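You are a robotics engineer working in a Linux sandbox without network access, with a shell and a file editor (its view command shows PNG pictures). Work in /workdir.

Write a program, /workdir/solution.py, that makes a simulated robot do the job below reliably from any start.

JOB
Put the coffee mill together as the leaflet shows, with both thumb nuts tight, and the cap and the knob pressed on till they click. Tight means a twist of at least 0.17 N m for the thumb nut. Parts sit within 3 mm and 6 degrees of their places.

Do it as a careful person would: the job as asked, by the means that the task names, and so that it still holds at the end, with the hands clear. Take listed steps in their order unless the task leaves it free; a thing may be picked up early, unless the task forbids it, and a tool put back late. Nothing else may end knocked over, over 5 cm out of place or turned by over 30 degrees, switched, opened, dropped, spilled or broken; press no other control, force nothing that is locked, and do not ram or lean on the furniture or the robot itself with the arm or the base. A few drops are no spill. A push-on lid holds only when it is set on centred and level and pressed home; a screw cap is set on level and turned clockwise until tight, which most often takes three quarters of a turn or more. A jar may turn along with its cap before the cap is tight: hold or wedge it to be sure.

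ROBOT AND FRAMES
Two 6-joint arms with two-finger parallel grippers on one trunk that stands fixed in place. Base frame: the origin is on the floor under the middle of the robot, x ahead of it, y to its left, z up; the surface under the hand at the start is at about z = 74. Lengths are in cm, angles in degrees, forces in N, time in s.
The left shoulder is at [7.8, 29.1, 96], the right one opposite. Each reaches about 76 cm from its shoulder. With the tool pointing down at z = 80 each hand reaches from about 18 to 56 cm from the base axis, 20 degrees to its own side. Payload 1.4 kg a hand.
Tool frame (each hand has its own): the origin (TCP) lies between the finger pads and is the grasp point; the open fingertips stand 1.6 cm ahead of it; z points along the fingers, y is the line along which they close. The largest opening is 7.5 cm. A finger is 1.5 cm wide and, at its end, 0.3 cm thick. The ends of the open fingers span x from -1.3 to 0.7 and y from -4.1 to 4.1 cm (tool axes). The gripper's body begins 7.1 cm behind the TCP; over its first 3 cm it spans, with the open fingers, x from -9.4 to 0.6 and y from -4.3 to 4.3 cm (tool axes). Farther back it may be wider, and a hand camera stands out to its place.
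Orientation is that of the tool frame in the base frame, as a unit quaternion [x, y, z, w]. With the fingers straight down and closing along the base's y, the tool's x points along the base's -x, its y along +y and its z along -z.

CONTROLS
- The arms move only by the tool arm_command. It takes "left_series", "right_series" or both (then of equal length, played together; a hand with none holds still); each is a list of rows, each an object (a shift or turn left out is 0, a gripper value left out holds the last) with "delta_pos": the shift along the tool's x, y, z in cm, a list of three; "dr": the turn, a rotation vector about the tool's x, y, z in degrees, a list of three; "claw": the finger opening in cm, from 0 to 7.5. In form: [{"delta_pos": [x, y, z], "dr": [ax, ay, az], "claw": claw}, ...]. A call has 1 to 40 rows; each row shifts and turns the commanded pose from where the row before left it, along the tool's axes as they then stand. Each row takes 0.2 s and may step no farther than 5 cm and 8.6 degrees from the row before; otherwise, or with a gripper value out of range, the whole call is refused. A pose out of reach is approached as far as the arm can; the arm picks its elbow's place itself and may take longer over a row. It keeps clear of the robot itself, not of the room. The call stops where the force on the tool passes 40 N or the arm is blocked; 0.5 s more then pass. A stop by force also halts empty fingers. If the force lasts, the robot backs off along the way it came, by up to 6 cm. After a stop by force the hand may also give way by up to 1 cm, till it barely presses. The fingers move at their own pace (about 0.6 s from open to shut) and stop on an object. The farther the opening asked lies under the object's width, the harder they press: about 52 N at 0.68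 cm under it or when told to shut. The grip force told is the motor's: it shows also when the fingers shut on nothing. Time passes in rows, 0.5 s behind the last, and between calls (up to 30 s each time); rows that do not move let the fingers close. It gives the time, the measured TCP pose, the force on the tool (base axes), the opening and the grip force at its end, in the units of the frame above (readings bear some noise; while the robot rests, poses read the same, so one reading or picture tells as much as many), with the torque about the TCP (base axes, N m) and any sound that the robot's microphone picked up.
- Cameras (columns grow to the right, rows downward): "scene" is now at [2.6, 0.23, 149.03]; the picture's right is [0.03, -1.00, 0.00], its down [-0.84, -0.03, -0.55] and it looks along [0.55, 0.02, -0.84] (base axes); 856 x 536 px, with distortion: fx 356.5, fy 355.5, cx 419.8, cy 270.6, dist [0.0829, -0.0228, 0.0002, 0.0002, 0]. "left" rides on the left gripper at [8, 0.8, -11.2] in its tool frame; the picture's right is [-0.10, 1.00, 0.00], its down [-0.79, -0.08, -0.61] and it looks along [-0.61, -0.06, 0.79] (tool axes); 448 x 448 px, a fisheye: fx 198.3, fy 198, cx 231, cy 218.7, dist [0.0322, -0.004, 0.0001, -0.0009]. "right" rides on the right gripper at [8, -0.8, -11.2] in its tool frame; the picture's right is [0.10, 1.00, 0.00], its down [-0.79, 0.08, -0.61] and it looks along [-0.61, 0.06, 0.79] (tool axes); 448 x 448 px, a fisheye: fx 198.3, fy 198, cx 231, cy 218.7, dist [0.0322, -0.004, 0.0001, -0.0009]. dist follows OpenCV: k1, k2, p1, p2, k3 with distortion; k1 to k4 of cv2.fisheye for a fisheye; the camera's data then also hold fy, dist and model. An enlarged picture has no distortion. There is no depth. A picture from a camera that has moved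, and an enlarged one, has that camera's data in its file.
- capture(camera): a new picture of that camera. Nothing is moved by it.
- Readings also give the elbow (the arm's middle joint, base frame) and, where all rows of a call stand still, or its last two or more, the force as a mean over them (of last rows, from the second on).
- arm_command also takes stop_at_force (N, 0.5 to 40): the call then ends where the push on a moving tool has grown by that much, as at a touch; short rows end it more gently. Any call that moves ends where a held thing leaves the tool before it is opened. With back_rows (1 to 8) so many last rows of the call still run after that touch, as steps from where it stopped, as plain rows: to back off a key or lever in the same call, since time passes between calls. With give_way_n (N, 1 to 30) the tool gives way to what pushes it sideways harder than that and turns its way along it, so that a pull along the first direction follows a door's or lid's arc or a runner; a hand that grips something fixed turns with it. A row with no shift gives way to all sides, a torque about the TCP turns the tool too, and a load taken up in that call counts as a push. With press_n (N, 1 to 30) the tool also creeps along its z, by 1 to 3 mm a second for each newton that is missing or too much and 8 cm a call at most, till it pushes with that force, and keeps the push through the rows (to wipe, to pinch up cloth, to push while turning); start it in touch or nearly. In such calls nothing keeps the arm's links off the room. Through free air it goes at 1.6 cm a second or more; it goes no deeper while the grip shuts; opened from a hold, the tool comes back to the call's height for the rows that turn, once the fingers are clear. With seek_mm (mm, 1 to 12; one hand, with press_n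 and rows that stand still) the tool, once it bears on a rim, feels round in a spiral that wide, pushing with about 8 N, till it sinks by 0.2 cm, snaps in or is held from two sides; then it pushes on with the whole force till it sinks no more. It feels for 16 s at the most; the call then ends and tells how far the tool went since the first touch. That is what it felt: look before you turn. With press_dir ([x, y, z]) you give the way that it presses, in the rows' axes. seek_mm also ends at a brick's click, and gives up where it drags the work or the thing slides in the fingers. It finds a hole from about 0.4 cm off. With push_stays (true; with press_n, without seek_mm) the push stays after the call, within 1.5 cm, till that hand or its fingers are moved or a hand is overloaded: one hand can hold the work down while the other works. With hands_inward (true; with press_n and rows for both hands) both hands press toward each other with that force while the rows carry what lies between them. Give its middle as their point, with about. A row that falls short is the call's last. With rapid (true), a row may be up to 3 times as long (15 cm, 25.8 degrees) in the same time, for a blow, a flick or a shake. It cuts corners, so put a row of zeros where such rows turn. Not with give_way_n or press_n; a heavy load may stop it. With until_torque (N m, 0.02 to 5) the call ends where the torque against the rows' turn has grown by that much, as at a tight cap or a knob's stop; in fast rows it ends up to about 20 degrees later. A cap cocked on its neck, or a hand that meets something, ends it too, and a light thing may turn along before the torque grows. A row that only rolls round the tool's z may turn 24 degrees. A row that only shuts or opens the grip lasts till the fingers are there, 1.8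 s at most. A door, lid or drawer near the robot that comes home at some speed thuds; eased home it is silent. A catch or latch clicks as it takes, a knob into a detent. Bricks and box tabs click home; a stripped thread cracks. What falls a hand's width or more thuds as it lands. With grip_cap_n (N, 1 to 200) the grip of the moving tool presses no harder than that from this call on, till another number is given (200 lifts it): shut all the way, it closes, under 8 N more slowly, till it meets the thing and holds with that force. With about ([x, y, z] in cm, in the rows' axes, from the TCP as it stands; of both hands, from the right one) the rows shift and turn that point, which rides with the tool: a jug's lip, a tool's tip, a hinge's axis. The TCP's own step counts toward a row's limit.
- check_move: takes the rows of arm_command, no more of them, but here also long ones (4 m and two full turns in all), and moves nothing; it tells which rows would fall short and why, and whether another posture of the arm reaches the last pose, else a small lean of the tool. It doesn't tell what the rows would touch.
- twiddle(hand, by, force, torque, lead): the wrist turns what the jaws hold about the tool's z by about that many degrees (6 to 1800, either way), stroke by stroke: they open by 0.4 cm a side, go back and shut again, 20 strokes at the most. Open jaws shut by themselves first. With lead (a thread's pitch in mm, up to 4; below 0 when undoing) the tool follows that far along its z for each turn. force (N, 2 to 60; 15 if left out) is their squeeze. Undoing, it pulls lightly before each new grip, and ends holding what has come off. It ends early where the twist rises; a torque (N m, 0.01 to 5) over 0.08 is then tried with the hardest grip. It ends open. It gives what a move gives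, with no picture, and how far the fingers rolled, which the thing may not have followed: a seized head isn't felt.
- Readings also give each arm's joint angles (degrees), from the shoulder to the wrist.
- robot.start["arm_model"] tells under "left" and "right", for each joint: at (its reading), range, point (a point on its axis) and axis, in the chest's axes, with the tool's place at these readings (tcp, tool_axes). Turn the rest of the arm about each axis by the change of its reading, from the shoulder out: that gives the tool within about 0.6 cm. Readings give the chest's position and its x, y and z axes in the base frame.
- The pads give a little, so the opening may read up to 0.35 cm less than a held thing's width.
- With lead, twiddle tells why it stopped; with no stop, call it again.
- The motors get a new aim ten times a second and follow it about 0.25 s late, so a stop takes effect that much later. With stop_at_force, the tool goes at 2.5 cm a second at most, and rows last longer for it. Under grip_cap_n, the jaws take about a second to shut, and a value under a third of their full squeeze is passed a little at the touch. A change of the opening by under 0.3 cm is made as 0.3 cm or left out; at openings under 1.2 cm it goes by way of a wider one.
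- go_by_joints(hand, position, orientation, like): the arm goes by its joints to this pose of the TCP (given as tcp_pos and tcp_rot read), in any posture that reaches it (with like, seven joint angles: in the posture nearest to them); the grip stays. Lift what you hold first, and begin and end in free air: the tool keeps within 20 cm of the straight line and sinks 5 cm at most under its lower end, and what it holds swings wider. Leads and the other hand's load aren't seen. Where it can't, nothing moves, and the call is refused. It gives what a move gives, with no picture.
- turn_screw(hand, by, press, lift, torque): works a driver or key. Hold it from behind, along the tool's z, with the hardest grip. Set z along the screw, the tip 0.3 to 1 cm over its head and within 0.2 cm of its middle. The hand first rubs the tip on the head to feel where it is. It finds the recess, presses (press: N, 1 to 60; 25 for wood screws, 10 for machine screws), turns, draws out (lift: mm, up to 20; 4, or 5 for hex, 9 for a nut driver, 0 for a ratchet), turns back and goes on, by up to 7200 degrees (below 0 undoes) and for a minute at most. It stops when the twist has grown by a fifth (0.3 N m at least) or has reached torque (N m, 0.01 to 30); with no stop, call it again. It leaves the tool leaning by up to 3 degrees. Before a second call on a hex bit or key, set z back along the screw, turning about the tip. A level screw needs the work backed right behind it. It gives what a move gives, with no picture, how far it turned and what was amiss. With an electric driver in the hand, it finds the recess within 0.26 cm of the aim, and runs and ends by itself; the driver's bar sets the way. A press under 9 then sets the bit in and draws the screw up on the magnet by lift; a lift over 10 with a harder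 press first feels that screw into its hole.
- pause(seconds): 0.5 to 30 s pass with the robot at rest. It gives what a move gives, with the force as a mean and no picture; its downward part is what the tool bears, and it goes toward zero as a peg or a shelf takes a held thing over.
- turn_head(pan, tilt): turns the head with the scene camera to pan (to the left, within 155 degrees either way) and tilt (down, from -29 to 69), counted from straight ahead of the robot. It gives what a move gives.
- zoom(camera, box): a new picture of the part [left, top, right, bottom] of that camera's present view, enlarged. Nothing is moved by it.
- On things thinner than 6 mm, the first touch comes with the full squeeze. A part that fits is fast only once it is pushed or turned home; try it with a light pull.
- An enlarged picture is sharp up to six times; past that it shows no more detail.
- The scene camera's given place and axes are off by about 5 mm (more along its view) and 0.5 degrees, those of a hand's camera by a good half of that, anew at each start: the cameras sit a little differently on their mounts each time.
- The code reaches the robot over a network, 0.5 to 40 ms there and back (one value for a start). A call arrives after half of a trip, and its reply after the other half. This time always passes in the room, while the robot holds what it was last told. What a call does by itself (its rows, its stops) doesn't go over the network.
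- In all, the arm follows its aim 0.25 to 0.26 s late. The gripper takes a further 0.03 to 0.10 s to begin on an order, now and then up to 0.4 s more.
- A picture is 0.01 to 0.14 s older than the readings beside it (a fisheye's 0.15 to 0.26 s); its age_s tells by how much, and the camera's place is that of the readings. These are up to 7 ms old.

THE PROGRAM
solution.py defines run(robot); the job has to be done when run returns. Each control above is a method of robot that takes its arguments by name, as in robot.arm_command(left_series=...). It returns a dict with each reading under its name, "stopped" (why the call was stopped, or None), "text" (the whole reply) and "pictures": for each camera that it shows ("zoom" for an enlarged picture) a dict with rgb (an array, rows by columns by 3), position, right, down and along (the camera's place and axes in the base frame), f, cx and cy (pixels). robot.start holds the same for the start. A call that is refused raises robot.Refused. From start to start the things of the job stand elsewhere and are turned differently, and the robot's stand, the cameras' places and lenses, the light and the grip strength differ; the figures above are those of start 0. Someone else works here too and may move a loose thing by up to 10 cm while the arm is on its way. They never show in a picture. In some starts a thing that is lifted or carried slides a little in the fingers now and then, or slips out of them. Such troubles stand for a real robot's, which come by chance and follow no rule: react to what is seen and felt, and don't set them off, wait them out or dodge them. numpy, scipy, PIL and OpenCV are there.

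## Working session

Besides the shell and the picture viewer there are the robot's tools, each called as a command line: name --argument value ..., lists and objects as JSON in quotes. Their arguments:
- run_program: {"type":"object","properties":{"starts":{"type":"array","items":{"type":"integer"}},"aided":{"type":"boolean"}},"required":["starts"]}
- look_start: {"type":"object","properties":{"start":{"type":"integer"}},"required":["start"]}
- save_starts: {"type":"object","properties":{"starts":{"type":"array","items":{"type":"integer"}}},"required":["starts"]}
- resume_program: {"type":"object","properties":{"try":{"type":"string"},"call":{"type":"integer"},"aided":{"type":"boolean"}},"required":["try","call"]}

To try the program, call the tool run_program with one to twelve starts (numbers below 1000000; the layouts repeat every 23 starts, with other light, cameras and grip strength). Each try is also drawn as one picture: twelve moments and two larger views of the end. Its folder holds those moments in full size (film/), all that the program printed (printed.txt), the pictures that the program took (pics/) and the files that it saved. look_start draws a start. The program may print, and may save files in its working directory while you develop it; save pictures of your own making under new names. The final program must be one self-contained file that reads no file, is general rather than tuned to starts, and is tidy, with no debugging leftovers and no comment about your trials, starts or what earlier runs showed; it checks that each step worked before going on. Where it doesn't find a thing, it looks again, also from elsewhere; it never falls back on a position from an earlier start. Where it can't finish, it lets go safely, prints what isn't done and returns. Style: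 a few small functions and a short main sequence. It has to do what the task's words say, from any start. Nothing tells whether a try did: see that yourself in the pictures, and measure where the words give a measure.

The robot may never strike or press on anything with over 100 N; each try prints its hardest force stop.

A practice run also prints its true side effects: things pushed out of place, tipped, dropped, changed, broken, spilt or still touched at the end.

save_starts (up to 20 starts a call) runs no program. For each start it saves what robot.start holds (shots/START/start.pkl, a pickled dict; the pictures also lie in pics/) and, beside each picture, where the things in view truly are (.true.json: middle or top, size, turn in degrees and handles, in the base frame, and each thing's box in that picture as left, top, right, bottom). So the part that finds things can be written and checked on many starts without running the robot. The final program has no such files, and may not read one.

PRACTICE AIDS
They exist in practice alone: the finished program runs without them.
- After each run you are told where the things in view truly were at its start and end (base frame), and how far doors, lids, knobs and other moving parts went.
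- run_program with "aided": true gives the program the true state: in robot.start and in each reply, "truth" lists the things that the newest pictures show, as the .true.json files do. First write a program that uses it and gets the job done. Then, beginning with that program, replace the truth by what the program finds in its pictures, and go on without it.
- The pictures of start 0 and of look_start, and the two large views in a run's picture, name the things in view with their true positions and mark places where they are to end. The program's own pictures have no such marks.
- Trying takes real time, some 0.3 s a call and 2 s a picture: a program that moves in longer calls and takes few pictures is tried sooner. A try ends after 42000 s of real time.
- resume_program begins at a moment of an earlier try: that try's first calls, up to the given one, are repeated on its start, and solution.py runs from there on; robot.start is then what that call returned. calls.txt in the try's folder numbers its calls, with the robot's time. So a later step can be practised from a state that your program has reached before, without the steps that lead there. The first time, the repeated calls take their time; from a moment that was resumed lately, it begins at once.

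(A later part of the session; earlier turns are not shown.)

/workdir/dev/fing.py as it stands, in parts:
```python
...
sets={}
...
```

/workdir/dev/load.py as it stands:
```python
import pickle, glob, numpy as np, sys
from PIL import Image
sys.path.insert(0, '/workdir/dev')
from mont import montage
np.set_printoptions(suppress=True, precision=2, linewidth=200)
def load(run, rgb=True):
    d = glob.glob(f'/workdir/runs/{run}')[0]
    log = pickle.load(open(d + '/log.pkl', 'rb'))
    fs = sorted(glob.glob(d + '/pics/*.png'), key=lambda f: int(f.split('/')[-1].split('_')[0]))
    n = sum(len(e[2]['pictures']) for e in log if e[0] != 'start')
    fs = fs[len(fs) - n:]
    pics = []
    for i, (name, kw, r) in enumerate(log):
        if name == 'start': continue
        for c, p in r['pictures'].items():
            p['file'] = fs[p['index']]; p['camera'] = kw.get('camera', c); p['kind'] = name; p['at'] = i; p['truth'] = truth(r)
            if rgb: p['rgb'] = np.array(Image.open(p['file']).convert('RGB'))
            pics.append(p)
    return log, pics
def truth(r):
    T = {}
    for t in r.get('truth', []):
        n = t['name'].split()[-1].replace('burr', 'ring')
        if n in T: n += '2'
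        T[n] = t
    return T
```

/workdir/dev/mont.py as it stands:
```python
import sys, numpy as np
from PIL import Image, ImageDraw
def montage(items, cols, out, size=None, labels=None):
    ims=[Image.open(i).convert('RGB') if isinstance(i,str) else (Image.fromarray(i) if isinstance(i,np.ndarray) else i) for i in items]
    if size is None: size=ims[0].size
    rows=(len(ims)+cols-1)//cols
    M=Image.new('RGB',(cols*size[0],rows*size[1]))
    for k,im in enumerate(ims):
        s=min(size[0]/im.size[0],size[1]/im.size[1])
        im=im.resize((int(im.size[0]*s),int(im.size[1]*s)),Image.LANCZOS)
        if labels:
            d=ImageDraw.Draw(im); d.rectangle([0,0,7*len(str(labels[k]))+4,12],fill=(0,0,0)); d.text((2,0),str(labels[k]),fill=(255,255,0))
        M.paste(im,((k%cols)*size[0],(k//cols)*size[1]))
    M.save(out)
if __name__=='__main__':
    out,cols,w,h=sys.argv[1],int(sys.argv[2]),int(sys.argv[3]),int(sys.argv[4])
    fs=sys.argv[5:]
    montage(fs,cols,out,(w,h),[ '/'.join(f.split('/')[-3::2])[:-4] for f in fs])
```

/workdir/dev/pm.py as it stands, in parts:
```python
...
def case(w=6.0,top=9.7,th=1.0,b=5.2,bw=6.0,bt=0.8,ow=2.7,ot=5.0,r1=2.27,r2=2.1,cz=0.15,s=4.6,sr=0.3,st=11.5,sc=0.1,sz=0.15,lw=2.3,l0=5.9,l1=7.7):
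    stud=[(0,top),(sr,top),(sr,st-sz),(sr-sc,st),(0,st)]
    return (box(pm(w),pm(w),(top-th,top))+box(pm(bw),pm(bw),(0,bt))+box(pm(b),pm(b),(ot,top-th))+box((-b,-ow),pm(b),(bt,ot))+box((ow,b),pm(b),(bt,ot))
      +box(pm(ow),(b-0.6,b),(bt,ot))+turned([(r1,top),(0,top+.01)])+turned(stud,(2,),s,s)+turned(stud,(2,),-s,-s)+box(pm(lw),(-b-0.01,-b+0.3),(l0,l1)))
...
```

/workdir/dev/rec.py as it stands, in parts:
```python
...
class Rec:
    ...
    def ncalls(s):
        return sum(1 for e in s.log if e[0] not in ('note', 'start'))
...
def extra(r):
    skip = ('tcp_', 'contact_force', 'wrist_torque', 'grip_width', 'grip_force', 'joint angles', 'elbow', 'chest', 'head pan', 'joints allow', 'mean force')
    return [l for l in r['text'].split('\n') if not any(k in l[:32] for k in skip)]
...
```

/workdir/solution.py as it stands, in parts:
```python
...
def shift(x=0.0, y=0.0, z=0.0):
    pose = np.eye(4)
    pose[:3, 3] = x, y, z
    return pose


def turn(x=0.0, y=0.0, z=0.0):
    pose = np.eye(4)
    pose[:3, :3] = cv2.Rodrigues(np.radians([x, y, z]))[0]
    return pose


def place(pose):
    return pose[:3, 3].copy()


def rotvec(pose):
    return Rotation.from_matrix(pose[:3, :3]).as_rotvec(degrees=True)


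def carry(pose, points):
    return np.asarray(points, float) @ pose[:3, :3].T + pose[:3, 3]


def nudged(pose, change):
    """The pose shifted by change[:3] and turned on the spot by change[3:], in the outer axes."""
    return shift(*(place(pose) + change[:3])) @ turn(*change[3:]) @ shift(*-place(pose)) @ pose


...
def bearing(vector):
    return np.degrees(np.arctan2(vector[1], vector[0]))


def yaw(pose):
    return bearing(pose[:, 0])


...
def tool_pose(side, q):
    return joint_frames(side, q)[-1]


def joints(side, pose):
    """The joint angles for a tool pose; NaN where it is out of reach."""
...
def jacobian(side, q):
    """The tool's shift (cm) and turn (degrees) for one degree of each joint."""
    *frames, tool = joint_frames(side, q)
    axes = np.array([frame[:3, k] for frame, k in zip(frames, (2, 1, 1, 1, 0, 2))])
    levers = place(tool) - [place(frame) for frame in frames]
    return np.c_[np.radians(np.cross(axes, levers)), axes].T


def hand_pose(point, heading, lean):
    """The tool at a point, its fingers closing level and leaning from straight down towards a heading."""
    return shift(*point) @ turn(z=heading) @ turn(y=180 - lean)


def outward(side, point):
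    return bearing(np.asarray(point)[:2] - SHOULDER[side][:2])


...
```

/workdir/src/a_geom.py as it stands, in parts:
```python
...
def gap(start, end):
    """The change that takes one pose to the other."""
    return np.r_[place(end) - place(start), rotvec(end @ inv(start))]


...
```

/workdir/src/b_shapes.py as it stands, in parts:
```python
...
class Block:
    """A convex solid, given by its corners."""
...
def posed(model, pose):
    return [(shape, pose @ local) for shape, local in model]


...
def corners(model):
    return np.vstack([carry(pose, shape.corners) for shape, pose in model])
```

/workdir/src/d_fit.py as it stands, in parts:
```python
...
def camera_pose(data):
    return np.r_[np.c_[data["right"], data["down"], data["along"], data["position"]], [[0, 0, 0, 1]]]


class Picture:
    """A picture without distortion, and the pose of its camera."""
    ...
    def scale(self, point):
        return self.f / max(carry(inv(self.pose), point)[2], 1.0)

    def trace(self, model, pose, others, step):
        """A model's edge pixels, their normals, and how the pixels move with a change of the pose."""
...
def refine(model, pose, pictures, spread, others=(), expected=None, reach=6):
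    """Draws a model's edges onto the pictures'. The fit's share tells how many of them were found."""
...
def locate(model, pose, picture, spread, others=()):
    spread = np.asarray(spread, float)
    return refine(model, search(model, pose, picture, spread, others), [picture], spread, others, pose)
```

```bash
cd /workdir
cat >> src/c_parts.py <<'E'
FINGER = [(1.6, -0.557, 0.626, 0, 0.291), (-1.014, -2.636, 0.624, 0.048, 0.739), (-6, -7.5, 0.696, 0.401, 2.744)]


def fingers(width):
    """The fingers in the tool's frame, from their cross-sections: z, x from, x to, y from, y to."""
    return [(Block([(x, side * (width / 2 + y), cut[0]) for cut in cuts for x in cut[1:3] for y in cut[3:]]), np.eye(4))
            for side in (1, -1) for cuts in zip(FINGER, FINGER[1:])]


E
cd dev; cat > t5.py <<'E'
import fing
from pm import *
for k,v in fing.sets.items():
    for pic,w in v[1:]:
        f=locate(fingers(w),np.eye(4),pic,[.35,.35,.35,.25,.25,.25]); f2=refine(fingers(w),f.pose,[pic],np.array([.35,.35,.35,.05,.05,.05]),expected=np.eye(4))
        print(k,w,gap(np.eye(4),f.pose),round(f.share,2),gap(np.eye(4),f2.pose),round(f2.share,2))
E
OMP_NUM_THREADS=1 python t5.py; cat t2.py; OMP_NUM_THREADS=1 python t2.py | tail -20
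```

```text
(0, 'left') 1.99 [-0.03  0.09  0.2   0.28 -0.14 -0.15] 0.7 [-0.01  0.1   0.18  0.13 -0.01 -0.03] 0.68
(0, 'left') 7.5 [-0.05  0.09  0.27  0.32 -0.15 -0.01] 0.64 [-0.05  0.09  0.27  0.06 -0.01 -0.02] 0.63
(0, 'right') 1.99 [ 0.24 -0.09 -0.07 -0.35  0.1  -0.03] 0.67 [ 0.26 -0.1  -0.11 -0.16  0.   -0.  ] 0.65
(0, 'right') 7.5 [ 0.22 -0.09  0.   -0.36  0.   -0.03] 0.63 [ 0.22 -0.09  0.01 -0.05 -0.    0.02] 0.6
(23, 'left') 1.99 [ 0.23 -0.05 -0.21 -0.06  0.02  0.13] 0.66 [ 0.23 -0.05 -0.21 -0.03  0.    0.03] 0.66
(23, 'left') 7.49 [ 0.21 -0.06 -0.15 -0.06 -0.06  0.15] 0.59 [ 0.21 -0.06 -0.15 -0.02 -0.01  0.02] 0.6
(23, 'right') 1.99 [-0.65 -0.19  0.63  0.1  -0.25  0.04] 0.68 [-0.65 -0.19  0.65  0.05 -0.03  0.01] 0.68
(23, 'right') 7.49 [-0.68 -0.19  0.72  0.01 -0.19 -0.05] 0.64 [-0.67 -0.19  0.72  0.01 -0.02 -0.01] 0.64
(46, 'left') 2.0 [ 0.   -0.4  -0.11  0.39  0.17  0.09] 0.68 [ 0.03 -0.39 -0.17  0.17 -0.    0.  ] 0.65
(46, 'left') 7.44 [ 0.01 -0.39 -0.12  0.22 -0.11  0.13] 0.57 [ 0.02 -0.4  -0.13  0.04 -0.02  0.01] 0.56
(46, 'right') 2.0 [ 0.11  0.05 -0.45  0.08 -0.06 -0.05] 0.65 [ 0.11  0.05 -0.44  0.04 -0.01 -0.01] 0.65
(46, 'right') 7.51 [ 0.1   0.03 -0.41  0.2  -0.16 -0.03] 0.53 [ 0.1   0.03 -0.41  0.03 -0.01 -0.02] 0.53
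from pm import *
from scipy.optimize import least_squares
import os
if not os.path.exists('kin.pkl'):
    D={}
    for s in (0,23,46):
        log,pics=load(f'006_start{s}')
        for p in pics:
            kw=log[p['at']-1][1]
            if kw.get('part')!='case' or p['camera']=='scene': continue
            pic=Picture(p); T=true_pose('case',kw['truth'])
            f=locate(MODEL['case'],T,pic,[.8,.8,.8,3,3,3])
            D.setdefault((s,p['camera']),[]).append((kw['pose'],pic.pose,T@inv(f.pose)@pic.pose,f.share,log[p['at']-2][1]['aim']))
    pickle.dump(D,open('kin.pkl','wb'))
D=pickle.load(open('kin.pkl','rb'))
def grav(side,q):
    F=joint_frames(side,q); m=[(1.4,(place(F[1])+place(F[2]))/2,1),(1.0,(place(F[2])+place(F[3]))/2,2),(.45,place(F[4]),3),(1.0,carry(F[5],[0,0,6]),5)]
    ax=[f[:3,k] for f,k in zip(F,(2,1,1,1,0,2))]
    return np.array([sum(ax[j]@np.cross(c-place(F[j]),[0,0,-.0981*w]) for w,c,l in m if l>=j) for j in range(6)])
for (s,side),d in D.items():
    print(s,side,'share',np.array([x[3] for x in d]))
    d=[x for x in d if x[3]>.6]
    E=np.array([gap(P,Ct@inv(C)@P) for P,C,Ct,_,_ in d]); print('  tool err mean',E.mean(0),'sd',E.std(0))
    Q=[joints(side,x[0]) for x in d]; G=[grav(side,q) for q in Q]
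    def res(x,prior=True):
        r=[gap(tool_pose(side,q+x[:6]+x[12:18]*g)@nudged(inv(P)@C,x[6:12])@inv(inv(P)@C),Ct@inv(C)@P)/[.1,.1,.1,.3,.3,.3] for (P,C,Ct,_,_),q,g in zip(d,Q,G)]
        return np.r_[np.concatenate(r),x/([2]*6+[.2]*3+[.3]*3+[.5]*6)] if prior else np.array(r)*[.1,.1,.1,.3,.3,.3]
    r=least_squares(res,np.zeros(18)); print('  offs',r.x[:6],'mount',r.x[6:12],'sag',r.x[12:],'\n  res sd',res(r.x,False).std(0))
    R=res(r.x,False); dq=np.array([np.linalg.solve(jacobian(side,q),e) for q,e in zip(Q,R)]); print('  joint res',dq.std(0))
23 left share [0.79 0.82 0.77 0.82 0.79 0.82 0.84 0.83 0.79 0.8  0.76 0.77 0.82 0.79 0.75 0.8  0.75 0.81]
  tool err mean [ 0.25  0.12 -0.17  1.95 -1.28 -1.97] sd [0.08 0.1  0.09 0.28 0.39 0.33]
  offs [-0.49 -0.1  -0.82 -0.6  -1.38  2.41] mount [-0.05  0.01  0.09  0.04 -0.06  0.05] sag [-0.    0.03  0.19  0.18  0.03  0.  ] 
  res sd [0.06 0.09 0.08 0.14 0.08 0.14]
  joint res [0.17 0.17 0.37 0.33 0.15 0.11]
23 right share [0.84 0.51 0.86 0.81 0.82 0.81 0.72 0.76 0.6  0.77 0.83 0.62 0.78 0.79 0.82 0.47 0.84 0.69]
  tool err mean [-0.61 -0.87 -0.43 -2.92  1.58 -0.97] sd [0.21 0.42 0.35 0.41 0.53 0.31]
  offs [-0.03  2.44 -2.67  2.26  1.57  0.2 ] mount [ 0.49  0.1  -0.51  0.24  0.32 -0.05] sag [ 0.   -0.12  0.22  0.47 -0.01  0.  ] 
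  res sd [0.1  0.2  0.07 0.34 0.21 0.17]
  joint res [0.33 0.48 0.9  0.79 0.29 0.28]
46 left share [0.81 0.87 0.8  0.88 0.84 0.82 0.87 0.86 0.79 0.81 0.83 0.86 0.84 0.87 0.83 0.85 0.81 0.86]
  tool err mean [ 0.23  0.38 -0.25  2.22 -1.46 -1.67] sd [0.14 0.15 0.1  0.28 0.51 0.4 ]
  offs [-0.58 -0.58 -0.73 -0.66 -1.42  2.35] mount [-0.05  0.2   0.14 -0.42 -0.12 -0.04] sag [0.   0.06 0.26 0.06 0.09 0.  ] 
  res sd [0.06 0.08 0.07 0.15 0.12 0.16]
  joint res [0.15 0.2  0.38 0.33 0.16 0.11]
46 right share [0.83 0.53 0.8  0.85 0.8  0.79 0.72 0.76 0.61 0.81 0.82 0.6  0.75 0.78 0.81 0.46 0.85 0.75]
  tool err mean [ 0.37 -0.51 -1.01 -3.04  1.49 -0.9 ] sd [0.17 0.22 0.15 0.29 0.45 0.34]
  offs [-0.18  2.58 -1.7   2.03  1.75 -0.05] mount [-0.26  0.05  0.38  0.01  0.4  -0.02] sag [ 0.   -0.12  0.09  0.25 -0.36  0.  ] 
  res sd [0.08 0.17 0.06 0.27 0.19 0.14]
  joint res [0.29 0.38 0.73 0.65 0.24 0.24]
```

```bash
cd /workdir; cat > src/e_arm.py <<'E'
# ---------------------------------------------------------------- cameras and arms

STIFFNESS = np.array([60, 68, 70, 14, 5, 3.5])  # of each joint, N m a radian
FRICTION = np.array([0.12, 0.35, 0.4, 0.22, 0.27, 0.2])  # degrees by which each joint trails its aim


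def zoom(robot, camera, pose, points):
    """An enlarged picture that takes in the points, from a camera that is at the pose."""
    lens, local = robot.start["pictures"][camera], carry(inv(pose), points)
    size, aside = np.array(lens["rgb"].shape[1::-1]), norm(local[:, :2], axis=1)
    out = np.arctan2(aside, local[:, 2]) if lens.get("model") == "fisheye" else aside / local[:, 2].clip(1)
    pixels = [lens["cx"], lens["cy"]] + lens["f"] * local[:, :2] * ((out + lens["dist"][0] * out**3) / aside)[:, None]
    half = size * np.clip((np.ptp(pixels, axis=0) / size).max(), 1 / 6, 1) / 2
    middle = np.clip((pixels.min(0) + pixels.max(0)) / 2, half, size - half)
    return robot.zoom(camera=camera, box=np.r_[middle - half, middle + half].tolist())["pictures"]["zoom"]


def around(points, margin):
    return (np.reshape(points, (-1, 1, 3)) + margin * np.r_[np.eye(3), -np.eye(3)]).reshape(-1, 3)


def line(start, end, step):
    """Poses from after the start to the end, a step (cm) or three times as many degrees apart."""
    change = gap(start, end)
    count = int(max(norm(change[:3]), norm(change[3:]) / 3) / step) + 1
    return [nudged(start, change * (k + 1) / count) for k in range(count)]


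class Arm:
    """An arm whose true joint angles are the read ones plus offsets that it learns from its camera."""

    def __init__(self, robot, side):
        self.robot, self.side = robot, side
        self.offsets, self.doubt = np.zeros(6), np.diag([1.0, 2, 2, 2, 2, 2])**2
        self.read(robot.start)
        self.aim = self.pose
        self.mount = inv(self.pose) @ camera_pose(robot.start["pictures"][side])

    def read(self, reply):
        pose = shift(*reply[self.side + "_tcp_pos"])
        pose[:3, :3] = Rotation.from_quat(reply[self.side + "_tcp_rot"]).as_matrix()
        self.reply, self.reading, self.width = reply, joints(self.side, pose), reply[self.side + "_grip_width"]

    @property
    def angles(self):
        return self.reading + self.offsets

    @property
    def pose(self):
        return tool_pose(self.side, self.angles)

    def play(self, postures, claw=None, **options):
        """Aims the joints at one posture a row."""
        rows = []
        for angles in postures:
            aim = tool_pose(self.side, angles - self.offsets)
            for pose in line(self.aim, aim, 2.8):
                step, self.aim = inv(self.aim) @ pose, pose
                rows.append({"delta_pos": place(step).tolist(), "dr": rotvec(step).tolist()})
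        if claw is not None:
            rows[0]["claw"] = float(claw)
        for first in range(0, len(rows), 40):
            self.read(self.robot.arm_command(**{self.side + "_series": rows[first:first + 40]}, **options))
            if self.reply["stopped"] or "out of reach" in self.reply["text"]:
                return self.relax()

    def relax(self):
        """Aims the arm at where it is."""
        self.aim = tool_pose(self.side, self.reading)
        self.read(self.robot.go_by_joints(hand=self.side, position=place(self.aim).tolist(),
                                          orientation=Rotation.from_matrix(self.aim[:3, :3]).as_quat().tolist()))

    def follow(self, poses, force=(0, 0, 0), **options):
        """Goes through the poses, one a row, leading each joint by its friction and pushing with a force (N)."""
        path = np.array([self.angles] + [joints(self.side, pose) for pose in poses])
        lead = FRICTION * np.tanh(np.diff(path, axis=0) / 0.01)
        push = np.degrees(np.degrees(jacobian(self.side, path[-1])[:3].T @ force) / 100 / STIFFNESS)
        postures = path[1:] + lead + push
        self.play([*postures, postures[-1], path[-1] + push], **options)

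    def move(self, goal, step=1.0, **options):
        self.follow(line(self.pose, goal, step), **options)

    def grip(self, width, force=200):
        self.read(self.robot.arm_command(**{self.side + "_series": [{"claw": float(width)}] * 4}, grip_cap_n=force))

    def hand(self):
        return posed(fingers(self.width), self.pose)

    def picture(self, points):
        return Picture(zoom(self.robot, self.side, self.pose @ self.mount, points), self.pose @ self.mount)

    def find_fingers(self):
        """Learns where the camera sits on the hand."""
        picture = self.picture(around(carry(self.pose, [[0, -4, 0], [0, 4, 0]]), 1.2))
        fit = locate(fingers(self.width), self.pose, picture, [0.35, 0.35, 0.35, 0.25, 0.25, 0.25])
        self.mount = inv(fit.pose) @ picture.pose

    def slopes(self, point):
        """How a pose seen at a point changes with each joint's offset."""
        slopes = jacobian(self.side, self.angles)
        slopes[:3] += np.cross(np.radians(slopes[3:].T), point - place(self.pose)).T
        return slopes

    def learn(self, seen, true, spread):
        """Corrects the offsets by how far a thing is seen from where it is, within a spread."""
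        slopes = self.slopes(place(seen))
        gain = self.doubt @ slopes.T @ inv(slopes @ self.doubt @ slopes.T + np.diag(spread)**2)
        self.offsets = self.offsets + gain @ gap(seen, true)
        self.doubt = self.doubt - gain @ slopes @ self.doubt + 0.1**2 * np.eye(6)


E
cat > dev/exp.py <<'E'
# ---- experiment helpers
def true_pose(n, t):
    T = shift(*t['centre'][:2], t['foot_top_z'][0]) @ turn(z=t['yaw'])
    return T @ shift(-4.2) if n == 'crank' else T @ turn(z=45) if n == 'hopper' else T
NP = [0]
def show(pic, *items):
    im = (255 * (pic.rgb / 255.)**0.7).astype(np.uint8).copy()
    for k, (model, pose, others) in enumerate(items):
        for u in pic.trace(model, pose, others, 5)[0]: cv2.circle(im, tuple(np.round(u * 16).astype(int)), 9, [(0, 255, 0), (255, 0, 255), (0, 255, 255)][k % 3], -1, cv2.LINE_AA, 4)
    if pic.size[0] == 448: im = im[::-1, ::-1]
    cv2.imwrite(f'v{NP[0]:03d}.jpg', im[:, :, ::-1], [cv2.IMWRITE_JPEG_QUALITY, 93]); NP[0] += 1
    return NP[0] - 1
def tip_pose(point, heading, lean):
    return hand_pose(point, heading, lean) @ shift(z=-1.6)
def upright(pose, z): return shift(*place(pose)[:2], z) @ turn(z=yaw(pose))
def swing(arm, goal, **kw):
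    a, b = arm.angles, joints(arm.side, goal)
    n = int(np.abs(b - a).max() / 5) + 3
    arm.play([a + (b - a) * (1 - np.cos(np.pi * k / n)) / 2 for k in range(1, n + 1)] + [b] * 2, **kw)
def park(arm): swing(arm, tool_pose(arm.side, [80 if arm.side == 'left' else -80, -35, 125, 55, 0, 0]))
def see(arm, model, guess, loose, name='', others=(), turnable=3, lean=0.):
    others = arm.hand() + list(others)
    sl = arm.slopes(place(guess)); own = np.sqrt(np.diag(sl @ arm.doubt @ sl.T))
    spread = np.hypot(own * [0.5, 0.5, 1, 1, 1, 0.5], [loose, loose, .1, .2 + lean, .2 + lean, turnable])
    pic = arm.picture(around(corners(posed(model, guess)), 0.5 + 2 * spread[0]))
    fit = locate(model, guess, pic, spread, others)
    free = refine(model, fit.pose, [pic], np.array([2, 2, 2, 5, 5, 5.]), others, reach=4)
    size = np.ptp(corners(model), axis=0).max(); s = .1 + 3 / size + lean
    if free.share > .5:
        seen = inv(pic.pose) @ free.pose
        arm.learn(free.pose, guess, [1.5 + loose, 1.5 + loose, .07 + .3 / size, s, s, 3 + turnable * 3])
        pic.pose = arm.pose @ arm.mount
        fit = refine(model, pic.pose @ seen, [pic], np.array([2, 2, .08, .15 + lean, .15 + lean, 5]), others, upright(pic.pose @ seen, guess[2, 3]), reach=3)
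    print(f'see {name} v{show(pic, (model, fit.pose, others))} {fit.share:.2f} free', gap(guess, free.pose), 'fit', gap(guess, fit.pose), 'offs', arm.offsets)
    return upright(fit.pose, fit.pose[2, 3]) if not lean else fit.pose
def creep(arm, goal, tries=3, tol=.05):
    for i in range(tries):
        arm.move(goal, .15)
        if norm(gap(arm.pose, goal)[:2]) < tol: break
    print('creep', i, gap(goal, arm.pose))
def tell(robot, *names):
    r = robot.capture(camera='scene')
    for n in names:
        t = robot.truth[n]; print('TRUE', n, t['centre'], t['foot_top_z'], t['yaw'], {k: v for k, v in t.items() if 'tilt' in k or 'lean' in k})
GRASP = dict(shaft=(9.4, .9), ring=(1.7, 4.03), hopper=(3.2, 1.9), nut=(.45, 2.42), lid=(.95, 2.4), spacer=(.25, 1.8), crank=(.25, 1.78), cap=(.25, 1.57), knob=(1.7, 2.9))
def pick(arm, name, heading=None, lean=20, gapw=1.6, force=200):
    kind = name.strip('2'); model = MODEL[kind]; P = true_pose(kind, arm.robot.truth[name]); z0 = P[2, 3]
    z, w = GRASP[kind]; z += .6 * np.sin(np.radians(lean)) * (z < 1.5 or kind == 'hopper')
    oth = posed(MODEL['holder'], shift(z=-1) @ P) if kind == 'shaft' else ()
    G = lambda P: tip_pose(carry(P, [0, 0, z]), outward(arm.side, place(P)) if heading is None else yaw(P) + heading, lean)
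    top = corners(model)[:, 2].max() - z
    high = joints(arm.side, shift(z=top + 3) @ G(P)); high[1] -= 18; high[3] += 10
    swing(arm, tool_pose(arm.side, high), claw=w + gapw)
    swing(arm, shift(z=top + 3) @ G(P))
    P = see(arm, model, P, .8, name, oth, lean=2. * (kind == 'shaft'))
    arm.move(shift(z=top + .7) @ G(P), .5); P[2, 3] = z0
    P = see(arm, model, P, .15, name, oth, lean=2. * (kind == 'shaft'))
    creep(arm, G(P), 2, .08); held = inv(arm.pose) @ P
    arm.grip(0, force); print('width', arm.width, arm.reply[arm.side + '_grip_force'])
    arm.move(shift(z=3) @ arm.pose, .5)
    held = in_hand(arm, model, held, .15)
    swing(arm, tool_pose(arm.side, high))
    return held
def in_hand(arm, model, held, loose=.1, others=()):
    P = arm.pose @ held; others = arm.hand() + list(others)
    pic = arm.picture(around(corners(posed(model, P)), .8))
    fit = locate(model, P, pic, [loose] * 3 + [2, 2, 2], others)
    print(f'held v{show(pic, (model, fit.pose, others))} {fit.share:.2f}', gap(P, fit.pose))
    return inv(arm.pose) @ fit.pose
def lower(arm, goal, step=.5):
    side = arm.side
    while arm.pose[2, 3] > goal[2, 3] + .1:
        z = max(goal[2, 3], arm.pose[2, 3] - step); z0 = arm.pose[2, 3]
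        arm.move(shift(z=z - goal[2, 3]) @ goal, .12)
        print('  low', gap(goal, arm.pose), arm.reply[side + '_contact_force'], extra(arm.reply)[1:])
        if z0 - arm.pose[2, 3] < .4 * (z0 - z): break
    return arm.pose[2, 3] - goal[2, 3]
def snap(arm, points, *items):
    print('snap v%d' % show(arm.picture(points), *items))
def keep(name, arms, **kw):
    st = dict(kw, truth=arms[0].robot.truth, arms={a.side: (a.offsets, a.doubt, a.aim, a.mount) for a in arms}, lens={c: {k: (v if k != 'rgb' else v.shape) for k, v in p.items()} for c, p in arms[0].robot.start['pictures'].items()})
    pickle.dump(st, open(name + '.pkl', 'wb')); print('KEPT', name, 'call', arms[0].robot.ncalls())
def restore(robot, blob):
    import base64
    st = pickle.loads(base64.b64decode(blob)); robot.truth = st['truth']
    robot.start['pictures'] = {c: dict(p, rgb=np.zeros(p['rgb'], np.uint8)) for c, p in st['lens'].items()}
    arms = [Arm(robot, s) for s in ('left', 'right')]
    for a in arms: a.offsets, a.doubt, a.aim, a.mount = st['arms'][a.side]
    return arms, st
E
cat > dev/mk.sh <<'E'
#!/bin/bash
# usage: mk.sh main.py [state.pkl]
cd /workdir; cat src/[a-e]_*.py dev/rec.py dev/exp.py $1 > solution.py
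[ -n "$2" ] && echo "BLOB='$(base64 -w0 $2)'" >> solution.py
python -c "compile(open('solution.py').read(),'s','exec')"
E
chmod +x dev/mk.sh; cat > tmp/main.py <<'E'
def main(robot):
    L, R = Arm(robot, 'left'), Arm(robot, 'right')
    C = true_pose('case', robot.truth['case'])
    for a in (L, R): a.find_fingers(); print(place(a.mount))
    park(R); park(L); tell(robot)
    for a in (L, R):
        for h, lean in ((0, 35), (30, 30), (-30, 40)):
            o = outward(a.side, place(C)); P = hand_pose(place(C) + [0, 0, 20], o + h, lean); P = shift(*carry(turn(z=o), [-8, 0, 0])) @ P
            swing(a, P, claw=0); C1 = see(a, MODEL['case'], C, .5, 'case')
        if a is L: park(L)
    o = outward('right', place(C)); G = tip_pose(carry(C1, [0, 0, DECK - 1.2]), o, 28)
    swing(R, shift(z=2.5) @ G); R.move(G, .5); R.grip(4.5); print(R.width)
    G2 = tip_pose([41, -3, G[2, 3] - 1.41], o - 7, 28)
    R.move(G2, .6, force=(-3, -1, 4)); print(gap(G2, R.pose)); R.relax(); R.grip(0); R.move(shift(z=5) @ R.pose)
    tell(robot, 'case'); C = true_pose('case', robot.truth['case'])
    swing(R, hand_pose(place(C) + [0, 0, 22], 35, 25)); C = see(R, MODEL['case'], C, .5, 'case')
    keep('case', (L, R), C=C)
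    held = pick(R, 'shaft', lean=28)
    at = lambda z, held, h=38: (lambda P: P @ turn(z=h - bearing(-(P @ inv(held))[:, 0])) @ inv(held))(C @ shift(z=z))
    swing(R, at(DECK + 2.5, held)); R.move(at(DECK + 1, held))
    held = in_hand(R, MODEL['shaft'], held); C = see(R, MODEL['case'], upright(C, 74), .2, 'case', posed(MODEL['shaft'], R.pose @ held))
    R.move(at(DECK - 1, held), .3); print('left', lower(R, at(4.5, held)))
    held = in_hand(R, MODEL['shaft'], held, others=posed(MODEL['case'], C)); tell(robot, 'shaft', 'case')
    R.relax(); R.grip(2.5); R.move(shift(z=5) @ R.pose, .7); tell(robot, 'shaft', 'case')
    snap(R, around(carry(C, [0, 0, 13]), 7))
    keep('shaft', (L, R), C=C)
E
dev/mk.sh tmp/main.py
```

```text
(no output)
```

run_program --starts '[0]' --aided true

```text
start 0: the program ran to its end; ended at 122 s after 54 calls; force stops 0; side effects: none; picture: runs/010_start0/film.png
truly, at the start (base frame, cm): coffee mill case middle [55.6, 2.8, 79.7], turned -83.0 degrees; burr shaft middle [58.6, -10.3, 81.7], turned -109.0 degrees; ring burr middle [43.5, -20.0, 75.4], turned -13.0 degrees; bean hopper middle [51.5, 20.0, 76.3], turned 2.0 degrees; hopper lid middle [42.6, 33.9, 74.8], turned -73.0 degrees; steel spacer middle [38.2, -31.6, 74.5], turned -56.0 degrees; mill crank middle [47.5, -32.6, 75.0], turned -61.0 degrees; grounds drawer middle [37.8, 13.1, 76.2], turned 178.0 degrees; thumb nut middle [62.9, 32.6, 74.7], turned 46.0 degrees; thumb nut middle [38.9, 24.4, 74.7], turned -173.0 degrees; shaft cap middle [51.3, -23.8, 74.9], turned -151.0 degrees; crank knob middle [50.6, -17.6, 75.7], turned -29.0 degrees; shaft holder middle [58.6, -10.3, 75.0], turned -109.0 degrees
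truly, at the end (base frame, cm): coffee mill case middle [43.2, -1.9, 79.7], turned -89.0 degrees; burr shaft middle [44.4, 0.6, 85.2], turned -90.0 degrees; ring burr middle [43.5, -20.0, 75.4], turned -13.0 degrees; bean hopper middle [51.5, 20.0, 76.3], turned 2.0 degrees; hopper lid middle [42.6, 33.9, 74.8], turned -73.0 degrees; steel spacer middle [38.2, -31.6, 74.5], turned -56.0 degrees; mill crank middle [47.5, -32.6, 75.0], turned -61.0 degrees; grounds drawer middle [37.8, 13.1, 76.2], turned 178.0 degrees; thumb nut middle [62.9, 32.6, 74.7], turned 46.0 degrees; thumb nut middle [38.9, 24.4, 74.7], turned -173.0 degrees; shaft cap middle [51.3, -23.8, 74.9], turned -151.0 degrees; crank knob middle [50.6, -17.6, 75.7], turned -29.0 degrees; shaft holder middle [58.3, -10.5, 75.0], turned -109.0 degrees; leaflet middle [83.6, 1.1, 87.3], turned -71.0 degrees
[  8.09   0.79 -11.39]
[  7.89  -0.65 -11.16]
see case v0 0.75 free [-0.3  -0.76  0.22 -2.4   1.1   1.62] fit [ 0.29  0.54  0.02 -0.03  0.01  1.27] offs [-0.16  0.12  0.08 -0.02 -2.    1.61]
see case v1 0.89 free [ 0.39  0.72  0.1   0.47 -0.22  1.43] fit [ 0.27  0.34  0.01  0.13 -0.01  0.67] offs [-0.18  0.29 -0.03 -0.17 -1.39  2.11]
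see case v2 0.80 free [ 0.23  0.32 -0.01 -0.37  0.53  0.62] fit [ 0.34  0.26  0.01 -0.17  0.1   0.25] offs [-0.25  0.25  0.09 -0.34 -1.37  2.56]
see case v3 0.88 free [ 0.3   1.7   1.32  2.69 -1.72  1.23] fit [-0.89 -0.19  0.04  0.04 -0.02  1.02] offs [-0.1   0.1   0.6   2.11  1.11 -0.62]
see case v4 0.82 free [-0.76 -0.13  0.11  0.52  0.18  0.9 ] fit [-0.56 -0.41  0.01  0.08  0.02  0.  ] offs [-0.01  0.31  0.38  2.08  1.86  0.11]
see case v5 0.91 free [-0.58 -0.4   0.12  0.02 -0.29  0.03] fit [-0.7  -0.4   0.02 -0.03 -0.05  0.4 ] offs [-0.07  0.38  0.37  2.13  1.59 -0.2 ]
2.83
[ 1.06  0.98  0.97  2.41 -2.58  0.79]
TRUE case [43.2, -1.9, 79.7] [74.0, 85.5] -89.0 {'tilt': 0}
see case v6 0.83 free [-0.83 -0.53 -0.01 -0.78  0.88  0.11] fit [-0.52 -0.25  0.01 -0.03  0.02  0.36] offs [-0.11  0.34  0.45  1.61  1.43 -0.43]
KEPT case call 29
see shaft v7 0.75 free [-0.33 -0.53 -0.06  0.39 -0.64 -3.3 ] fit [-0.37 -0.5  -0.01  0.42 -0.69 -3.77] offs [-0.07  0.18  0.66  1.54  1.42 -0.44]
see shaft v8 0.73 free [-0.1  -0.05 -0.08 -0.04 -0.09  0.81] fit [-0.08 -0.04 -0.01 -0.01 -0.17  0.85] offs [-0.07  0.11  0.68  1.52  1.42 -0.44]
creep 0 [-0.03  0.01  0.05 -0.06 -0.13 -0.04]
width 0.78 51.9
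held v9 0.66 [-0.09 -0.03 -0.07 -0.67  1.17 -1.03]
held v10 0.65 [ 0.03  0.06  0.    0.36 -0.22 -0.5 ]
see case v11 0.81 free [-0.1   0.18  0.16  0.89  0.47  0.51] fit [-0.14 -0.15  0.    0.02  0.03  0.29] offs [ 0.02 -0.17  1.29  1.33  1.84 -0.46]
  low [-0.11 -0.36  2.54 -0.52  0.63 -0.18] [-2.0, -0.6, -2.9] []
  low [-0.24 -0.25  1.68 -0.72  0.67  0.02] [5.2, 2.8, -0.3] []
  low [-0.16 -0.28  1.59 -0.27  0.21 -0.16] [-0.2, 0.0, 3.3] []
left 1.5915099785227937
held v12 0.75 [-0.01 -0.03 -0.03 -0.47  0.43 -0.36]
TRUE shaft [43.1, -2.2, 87.1] [80.4, 93.8] -92.0 {'tilt': 0}
TRUE case [43.2, -1.9, 79.7] [74.0, 85.5] -89.0 {'tilt': 0}
TRUE shaft [44.4, 0.6, 85.2] [79.0, 91.5] -90.0 {'tilt': 40}
TRUE case [43.2, -1.9, 79.7] [74.0, 85.5] -89.0 {'tilt': 0}
snap v13
KEPT shaft call 54
real 92 cpu 5 pics 20
```

```bash
cd /workdir; python dev/mont.py tmp/m.png 4 448 448 runs/010_start0/v0{06,07,08,09,10,11,12,13}.jpg
```

```text
(no output)
```

View /workdir/tmp/m.png

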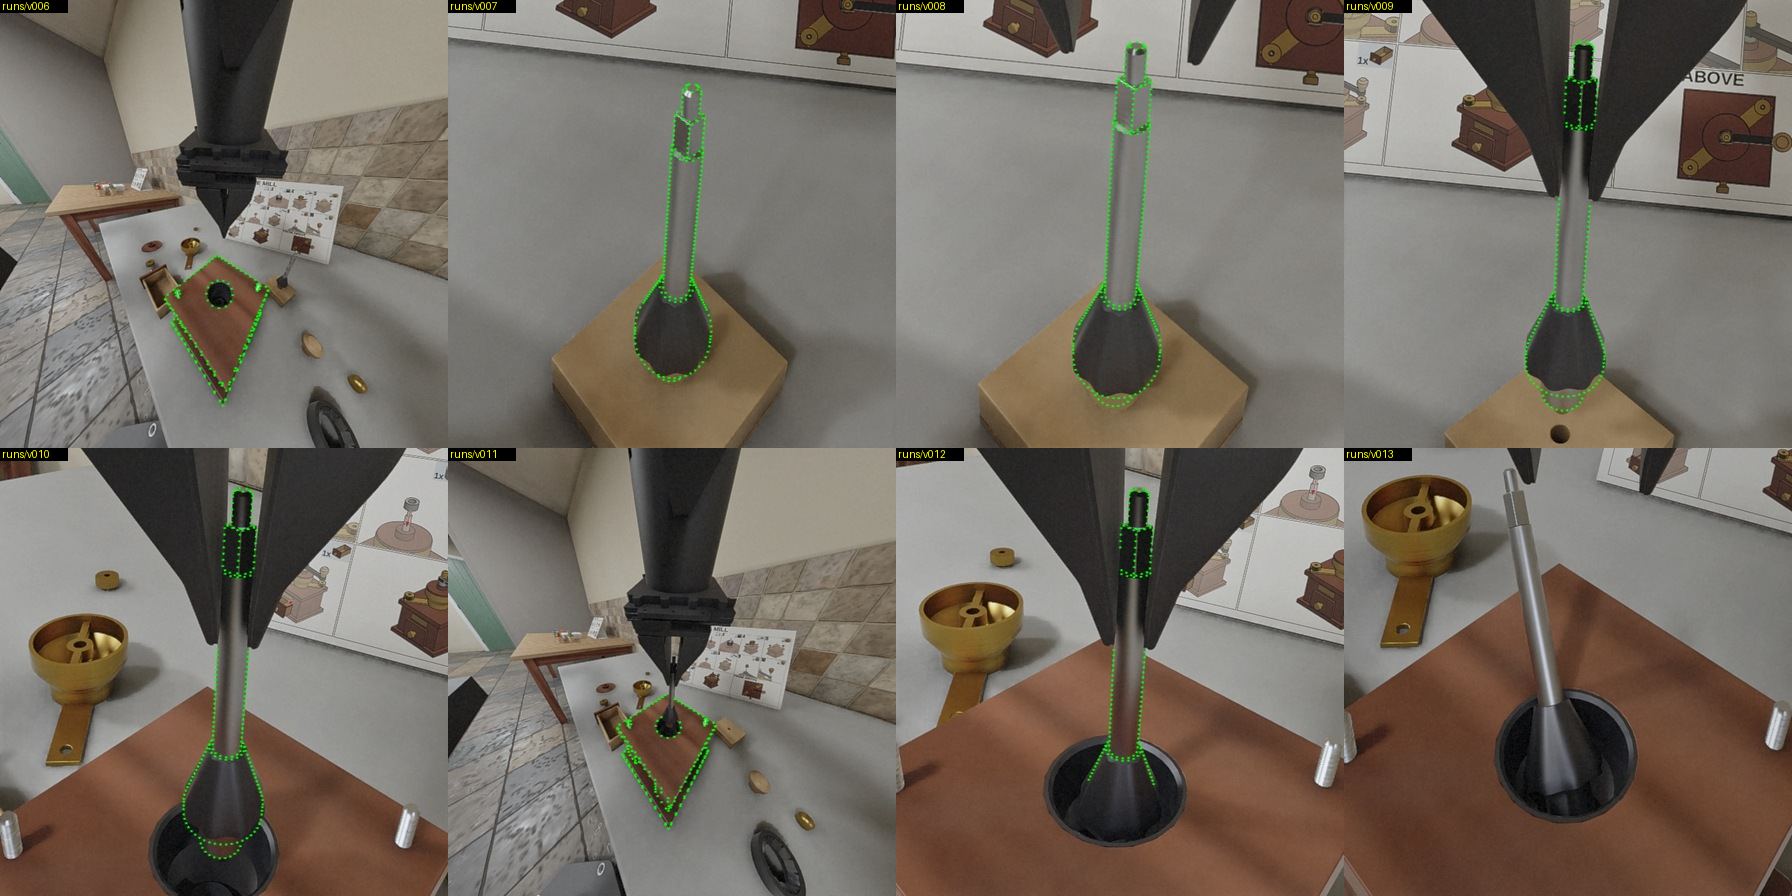

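```bash
cd /workdir
cat > tmp/main.py <<'E'
def main(robot):
    (L, R), st = restore(robot, BLOB); C = st['C']
    P = hand_pose(place(C) + [0, 0, 14], 38, 0); P = shift(*carry(turn(z=38), [3.5, 0, 0])) @ P
    swing(R, P, claw=5); snap(R, around(carry(C, [0, 0, 8]), 2.6))
    swing(R, hand_pose(place(C) + [0, 0, 22], 35, 25))
    held = pick(R, 'shaft', lean=28)
    at = lambda z, held, h=38: (lambda P: P @ turn(z=h - bearing(-(P @ inv(held))[:, 0])) @ inv(held))(C @ shift(z=z))
    swing(R, at(DECK + 3, held))
    swing(L, hand_pose(place(C) + [-7, 8, 14], -45, 50), claw=7.5)
    S = R.pose @ held
    pic = L.picture(around(carry(S, [0, 0, 3]), 4.5)); f = locate(MODEL['shaft'], S, pic, [.6, .6, .3, 1, 1, 1]); show(pic, (MODEL['shaft'], f.pose, ())); print(pic.scale(place(f.pose)), pic.pixels(carry(f.pose, [[0,0,0],[0,0,1],[0,0,2],[0,0,3]])))
    park(L); keep('held', (L, R), C=C, held=held)
    rng = np.random.default_rng(1); G0 = at(DECK + 2, held)
    D = np.array([.2, .5, .6, .3, .3, .35])
    def dither(q, amp, seq, rep=1): R.play([q + amp * a for a in np.repeat(seq, rep)] + [q] * 3)
    seq = lambda n: np.linspace(1, .2, n) * (-1.)**np.arange(n)
    for m in range(9):
        E = []
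        for i in range(8):
            G = shift(*rng.uniform(-.3, .3, 3)) @ G0; q = joints('right', G)
            if m == 0: R.play([q] * 4)
            if m == 1: R.move(G, .15)
            if m == 2: dither(q, 2 * D, seq(8))
            if m == 3: dither(q, 2 * D * [1, 1, -1, 1, 1, 1], seq(8))
            if m == 4: dither(q, 2 * D * [1, 1, -1, 1, 1, 1], seq(16))
            if m == 5: dither(q, 2 * D, seq(16))
            if m == 6: dither(q, 3.5 * D * [1, 1, -1, 1, -1, 1], seq(16))
            if m == 7: dither(q, 1.5 * D * [1, 1, -1, 1, -1, 1], seq(12), 2)
            if m == 8:
                R.play([joints('right', shift(z=z) @ G) for z in [.5, 1, 1.2, 1.2, 1.2] + list(np.linspace(1.2, 0, 13)) + [0, 0]])
            E.append(gap(turn(z=-38) @ G, turn(z=-38) @ R.pose))
        print(m, np.mean(E, 0), np.std(E, 0))
E
dev/mk.sh tmp/main.py runs/010_start0/case.pkl
```

```text
(no output)
```

resume_program --try "010_start0" --call 29 --aided true

```text
start 0: the program ran to its end; ended at 81 s after 0 calls; force stops 0; side effects: none; picture: runs/011_start0/film.png
truly, at the start (base frame, cm): coffee mill case middle [55.6, 2.8, 79.7], turned -83.0 degrees; burr shaft middle [58.6, -10.3, 81.7], turned -109.0 degrees; ring burr middle [43.5, -20.0, 75.4], turned -13.0 degrees; bean hopper middle [51.5, 20.0, 76.3], turned 2.0 degrees; hopper lid middle [42.6, 33.9, 74.8], turned -73.0 degrees; steel spacer middle [38.2, -31.6, 74.5], turned -56.0 degrees; mill crank middle [47.5, -32.6, 75.0], turned -61.0 degrees; grounds drawer middle [37.8, 13.1, 76.2], turned 178.0 degrees; thumb nut middle [62.9, 32.6, 74.7], turned 46.0 degrees; thumb nut middle [38.9, 24.4, 74.7], turned -173.0 degrees; shaft cap middle [51.3, -23.8, 74.9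], turned -151.0 degrees; crank knob middle [50.6, -17.6, 75.7], turned -29.0 degrees; shaft holder middle [58.6, -10.3, 75.0], turned -109.0 degrees
truly, at the end (base frame, cm): coffee mill case middle [43.2, -1.9, 79.7], turned -89.0 degrees; burr shaft middle [58.6, -10.3, 81.7], turned -109.0 degrees; ring burr middle [43.5, -20.0, 75.4], turned -13.0 degrees; bean hopper middle [51.5, 20.0, 76.3], turned 2.0 degrees; hopper lid middle [42.6, 33.9, 74.8], turned -73.0 degrees; steel spacer middle [38.2, -31.6, 74.5], turned -56.0 degrees; mill crank middle [47.5, -32.6, 75.0], turned -61.0 degrees; grounds drawer middle [37.8, 13.1, 76.2], turned 178.0 degrees; thumb nut middle [62.9, 32.6, 74.7], turned 46.0 degrees; thumb nut middle [38.9, 24.4, 74.7], turned -173.0 degrees; shaft cap middle [51.3, -23.8, 74.9], turned -151.0 degrees; crank knob middle [50.6, -17.6, 75.7], turned -29.0 degrees; shaft holder middle [58.6, -10.3, 75.0], turned -109.0 degrees; leaflet middle [83.6, 1.1, 87.3], turned -71.0 degrees
Traceback (most recent call last):
  File "solution.py", line 543, in run
    main(REC)
    ~~~~^^^^^
  File "solution.py", line 640, in main
    swing(R, P, claw=5); snap(R, around(carry(C, [0, 0, 8]), 2.6))
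    ~~~~~^^^^^^^^^^^^^^
  File "solution.py", line 565, in swing
    n = int(np.abs(b - a).max() / 5) + 3
        ~~~^^^^^^^^^^^^^^^^^^^^^^^^^
ValueError: cannot convert float NaN to integer
Traceback (most recent call last):
  File "solution.py", line 543, in run
    main(REC)
    ~~~~^^^^^
  File "solution.py", line 640, in main
    swing(R, P, claw=5); snap(R, around(carry(C, [0, 0, 8]), 2.6))
    ~~~~~^^^^^^^^^^^^^^
  File "solution.py", line 565, in swing
    n = int(np.abs(b - a).max() / 5) + 3
        ~~~^^^^^^^^^^^^^^^^^^^^^^^^^
ValueError: cannot convert float NaN to integer

real 0 cpu 0 pics 0
```

```bash
cd /workdir; sed -i 's/\[0, 0, 14\], 38, 0); P = shift(\*carry(turn(z=38), \[3.5, 0, 0\]))/[0, 0, 18], 38, 15); P = shift(*carry(turn(z=38), [2.5, 0, 0]))/' tmp/main.py; dev/mk.sh tmp/main.py runs/010_start0/case.pkl; cd dev; python -c "
from pm import *
print(joints('right',shift(*carry(turn(z=38), [2.5, 0, 0]))@hand_pose([42.7,-2.1,92],38,15)), joints('left',hand_pose([35.7,6,88],-45,50)))"
```

```text
[37.28 47.75 50.13 67.12 -0.19 -0.69] [-36.83   1.82 140.02 -11.55   6.25   5.28]
```

resume_program --try "010_start0" --call 29 --aided true

```text
start 0: the program ran to its end; ended at 398 s after 91 calls; force stops 0; side effects: mill shaft is still touched; picture: runs/012_start0/film.png
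truly, at the start (base frame, cm): coffee mill case middle [55.6, 2.8, 79.7], turned -83.0 degrees; burr shaft middle [58.6, -10.3, 81.7], turned -109.0 degrees; ring burr middle [43.5, -20.0, 75.4], turned -13.0 degrees; bean hopper middle [51.5, 20.0, 76.3], turned 2.0 degrees; hopper lid middle [42.6, 33.9, 74.8], turned -73.0 degrees; steel spacer middle [38.2, -31.6, 74.5], turned -56.0 degrees; mill crank middle [47.5, -32.6, 75.0], turned -61.0 degrees; grounds drawer middle [37.8, 13.1, 76.2], turned 178.0 degrees; thumb nut middle [62.9, 32.6, 74.7], turned 46.0 degrees; thumb nut middle [38.9, 24.4, 74.7], turned -173.0 degrees; shaft cap middle [51.3, -23.8, 74.9], turned -151.0 degrees; crank knob middle [50.6, -17.6, 75.7], turned -29.0 degrees; shaft holder middle [58.6, -10.3, 75.0], turned -109.0 degrees
truly, at the end (base frame, cm): coffee mill case middle [43.2, -1.9, 79.7], turned -89.0 degrees; burr shaft middle [43.2, -1.6, 91.8], turned -90.0 degrees; ring burr middle [43.5, -20.0, 75.4], turned -13.0 degrees; bean hopper middle [51.5, 20.0, 76.3], turned 2.0 degrees; hopper lid middle [42.6, 33.9, 74.8], turned -73.0 degrees; steel spacer middle [38.2, -31.6, 74.5], turned -56.0 degrees; mill crank middle [47.5, -32.6, 75.0], turned -61.0 degrees; grounds drawer middle [37.8, 13.1, 76.2], turned 178.0 degrees; thumb nut middle [62.9, 32.6, 74.7], turned 46.0 degrees; thumb nut middle [38.9, 24.4, 74.7], turned -173.0 degrees; shaft cap middle [51.3, -23.8, 74.9], turned -151.0 degrees; crank knob middle [50.6, -17.6, 75.7], turned -29.0 degrees; shaft holder middle [58.2, -10.5, 75.0], turned -109.0 degrees; leaflet middle [83.6, 1.1, 87.3], turned -71.0 degrees
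snap v0
see shaft v1 0.75 free [-0.34 -0.49 -0.15  0.33 -0.58 -1.57] fit [-0.41 -0.48 -0.01  0.36 -0.67 -1.7 ] offs [-0.08 -0.07  0.97  1.43  1.43 -0.44]
see shaft v2 0.73 free [-0.04 -0.04  0.02  0.08 -0.11  0.59] fit [-0.04 -0.04 -0.    0.06 -0.05  0.68] offs [-0.07 -0.05  0.96  1.44  1.43 -0.44]
creep 0 [-0.07  0.03  0.13 -0.03  0.14  0.09]
width 0.78 52.0
held v3 0.62 [-0.28 -0.06 -0.18 -0.63  1.5   1.18]
45.463973485856435 [[261.99  87.82]
 [266.54 133.1 ]
 [271.08 178.31]
 [275.62 223.47]]
KEPT held call 19
0 [-0.2  -0.03 -0.61  0.06  0.94  0.02] [0.06 0.08 0.11 0.04 0.08 0.06]
1 [-0.18 -0.   -0.47  0.06  0.75 -0.05] [0.06 0.06 0.15 0.09 0.27 0.14]
2 [-0.23  0.03 -0.47  0.12  0.69  0.07] [0.03 0.03 0.08 0.07 0.09 0.06]
3 [-0.22  0.03 -0.53 -0.    0.86  0.03] [0.04 0.02 0.06 0.09 0.12 0.07]
4 [-0.31  0.04 -0.49 -0.01  0.75  0.12] [0.03 0.04 0.03 0.07 0.1  0.06]
5 [-0.29  0.12 -0.54 -0.02  0.73  0.17] [0.04 0.04 0.07 0.06 0.09 0.11]
6 [-0.21  0.1  -0.52 -0.06  0.74  0.17] [0.04 0.04 0.06 0.07 0.1  0.12]
7 [-0.14  0.09 -0.58 -0.03  0.8   0.12] [0.05 0.02 0.09 0.08 0.11 0.11]
8 [-0.02  0.18 -0.63 -0.08  0.96  0.23] [0.07 0.08 0.17 0.04 0.25 0.07]
real 269 cpu 2 pics 5
```

```bash
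cd /workdir
python - <<'E'
import sys; sys.path.insert(0,'dev')
from load import *
a=np.array(Image.open('runs/012_start0/v000.jpg')); a=(255*(a/255.)**.6).astype(np.uint8)
montage([a,'runs/012_start0/v004.jpg'],2,'tmp/m.png',(800,800))
E
```

```text
(no output)
```

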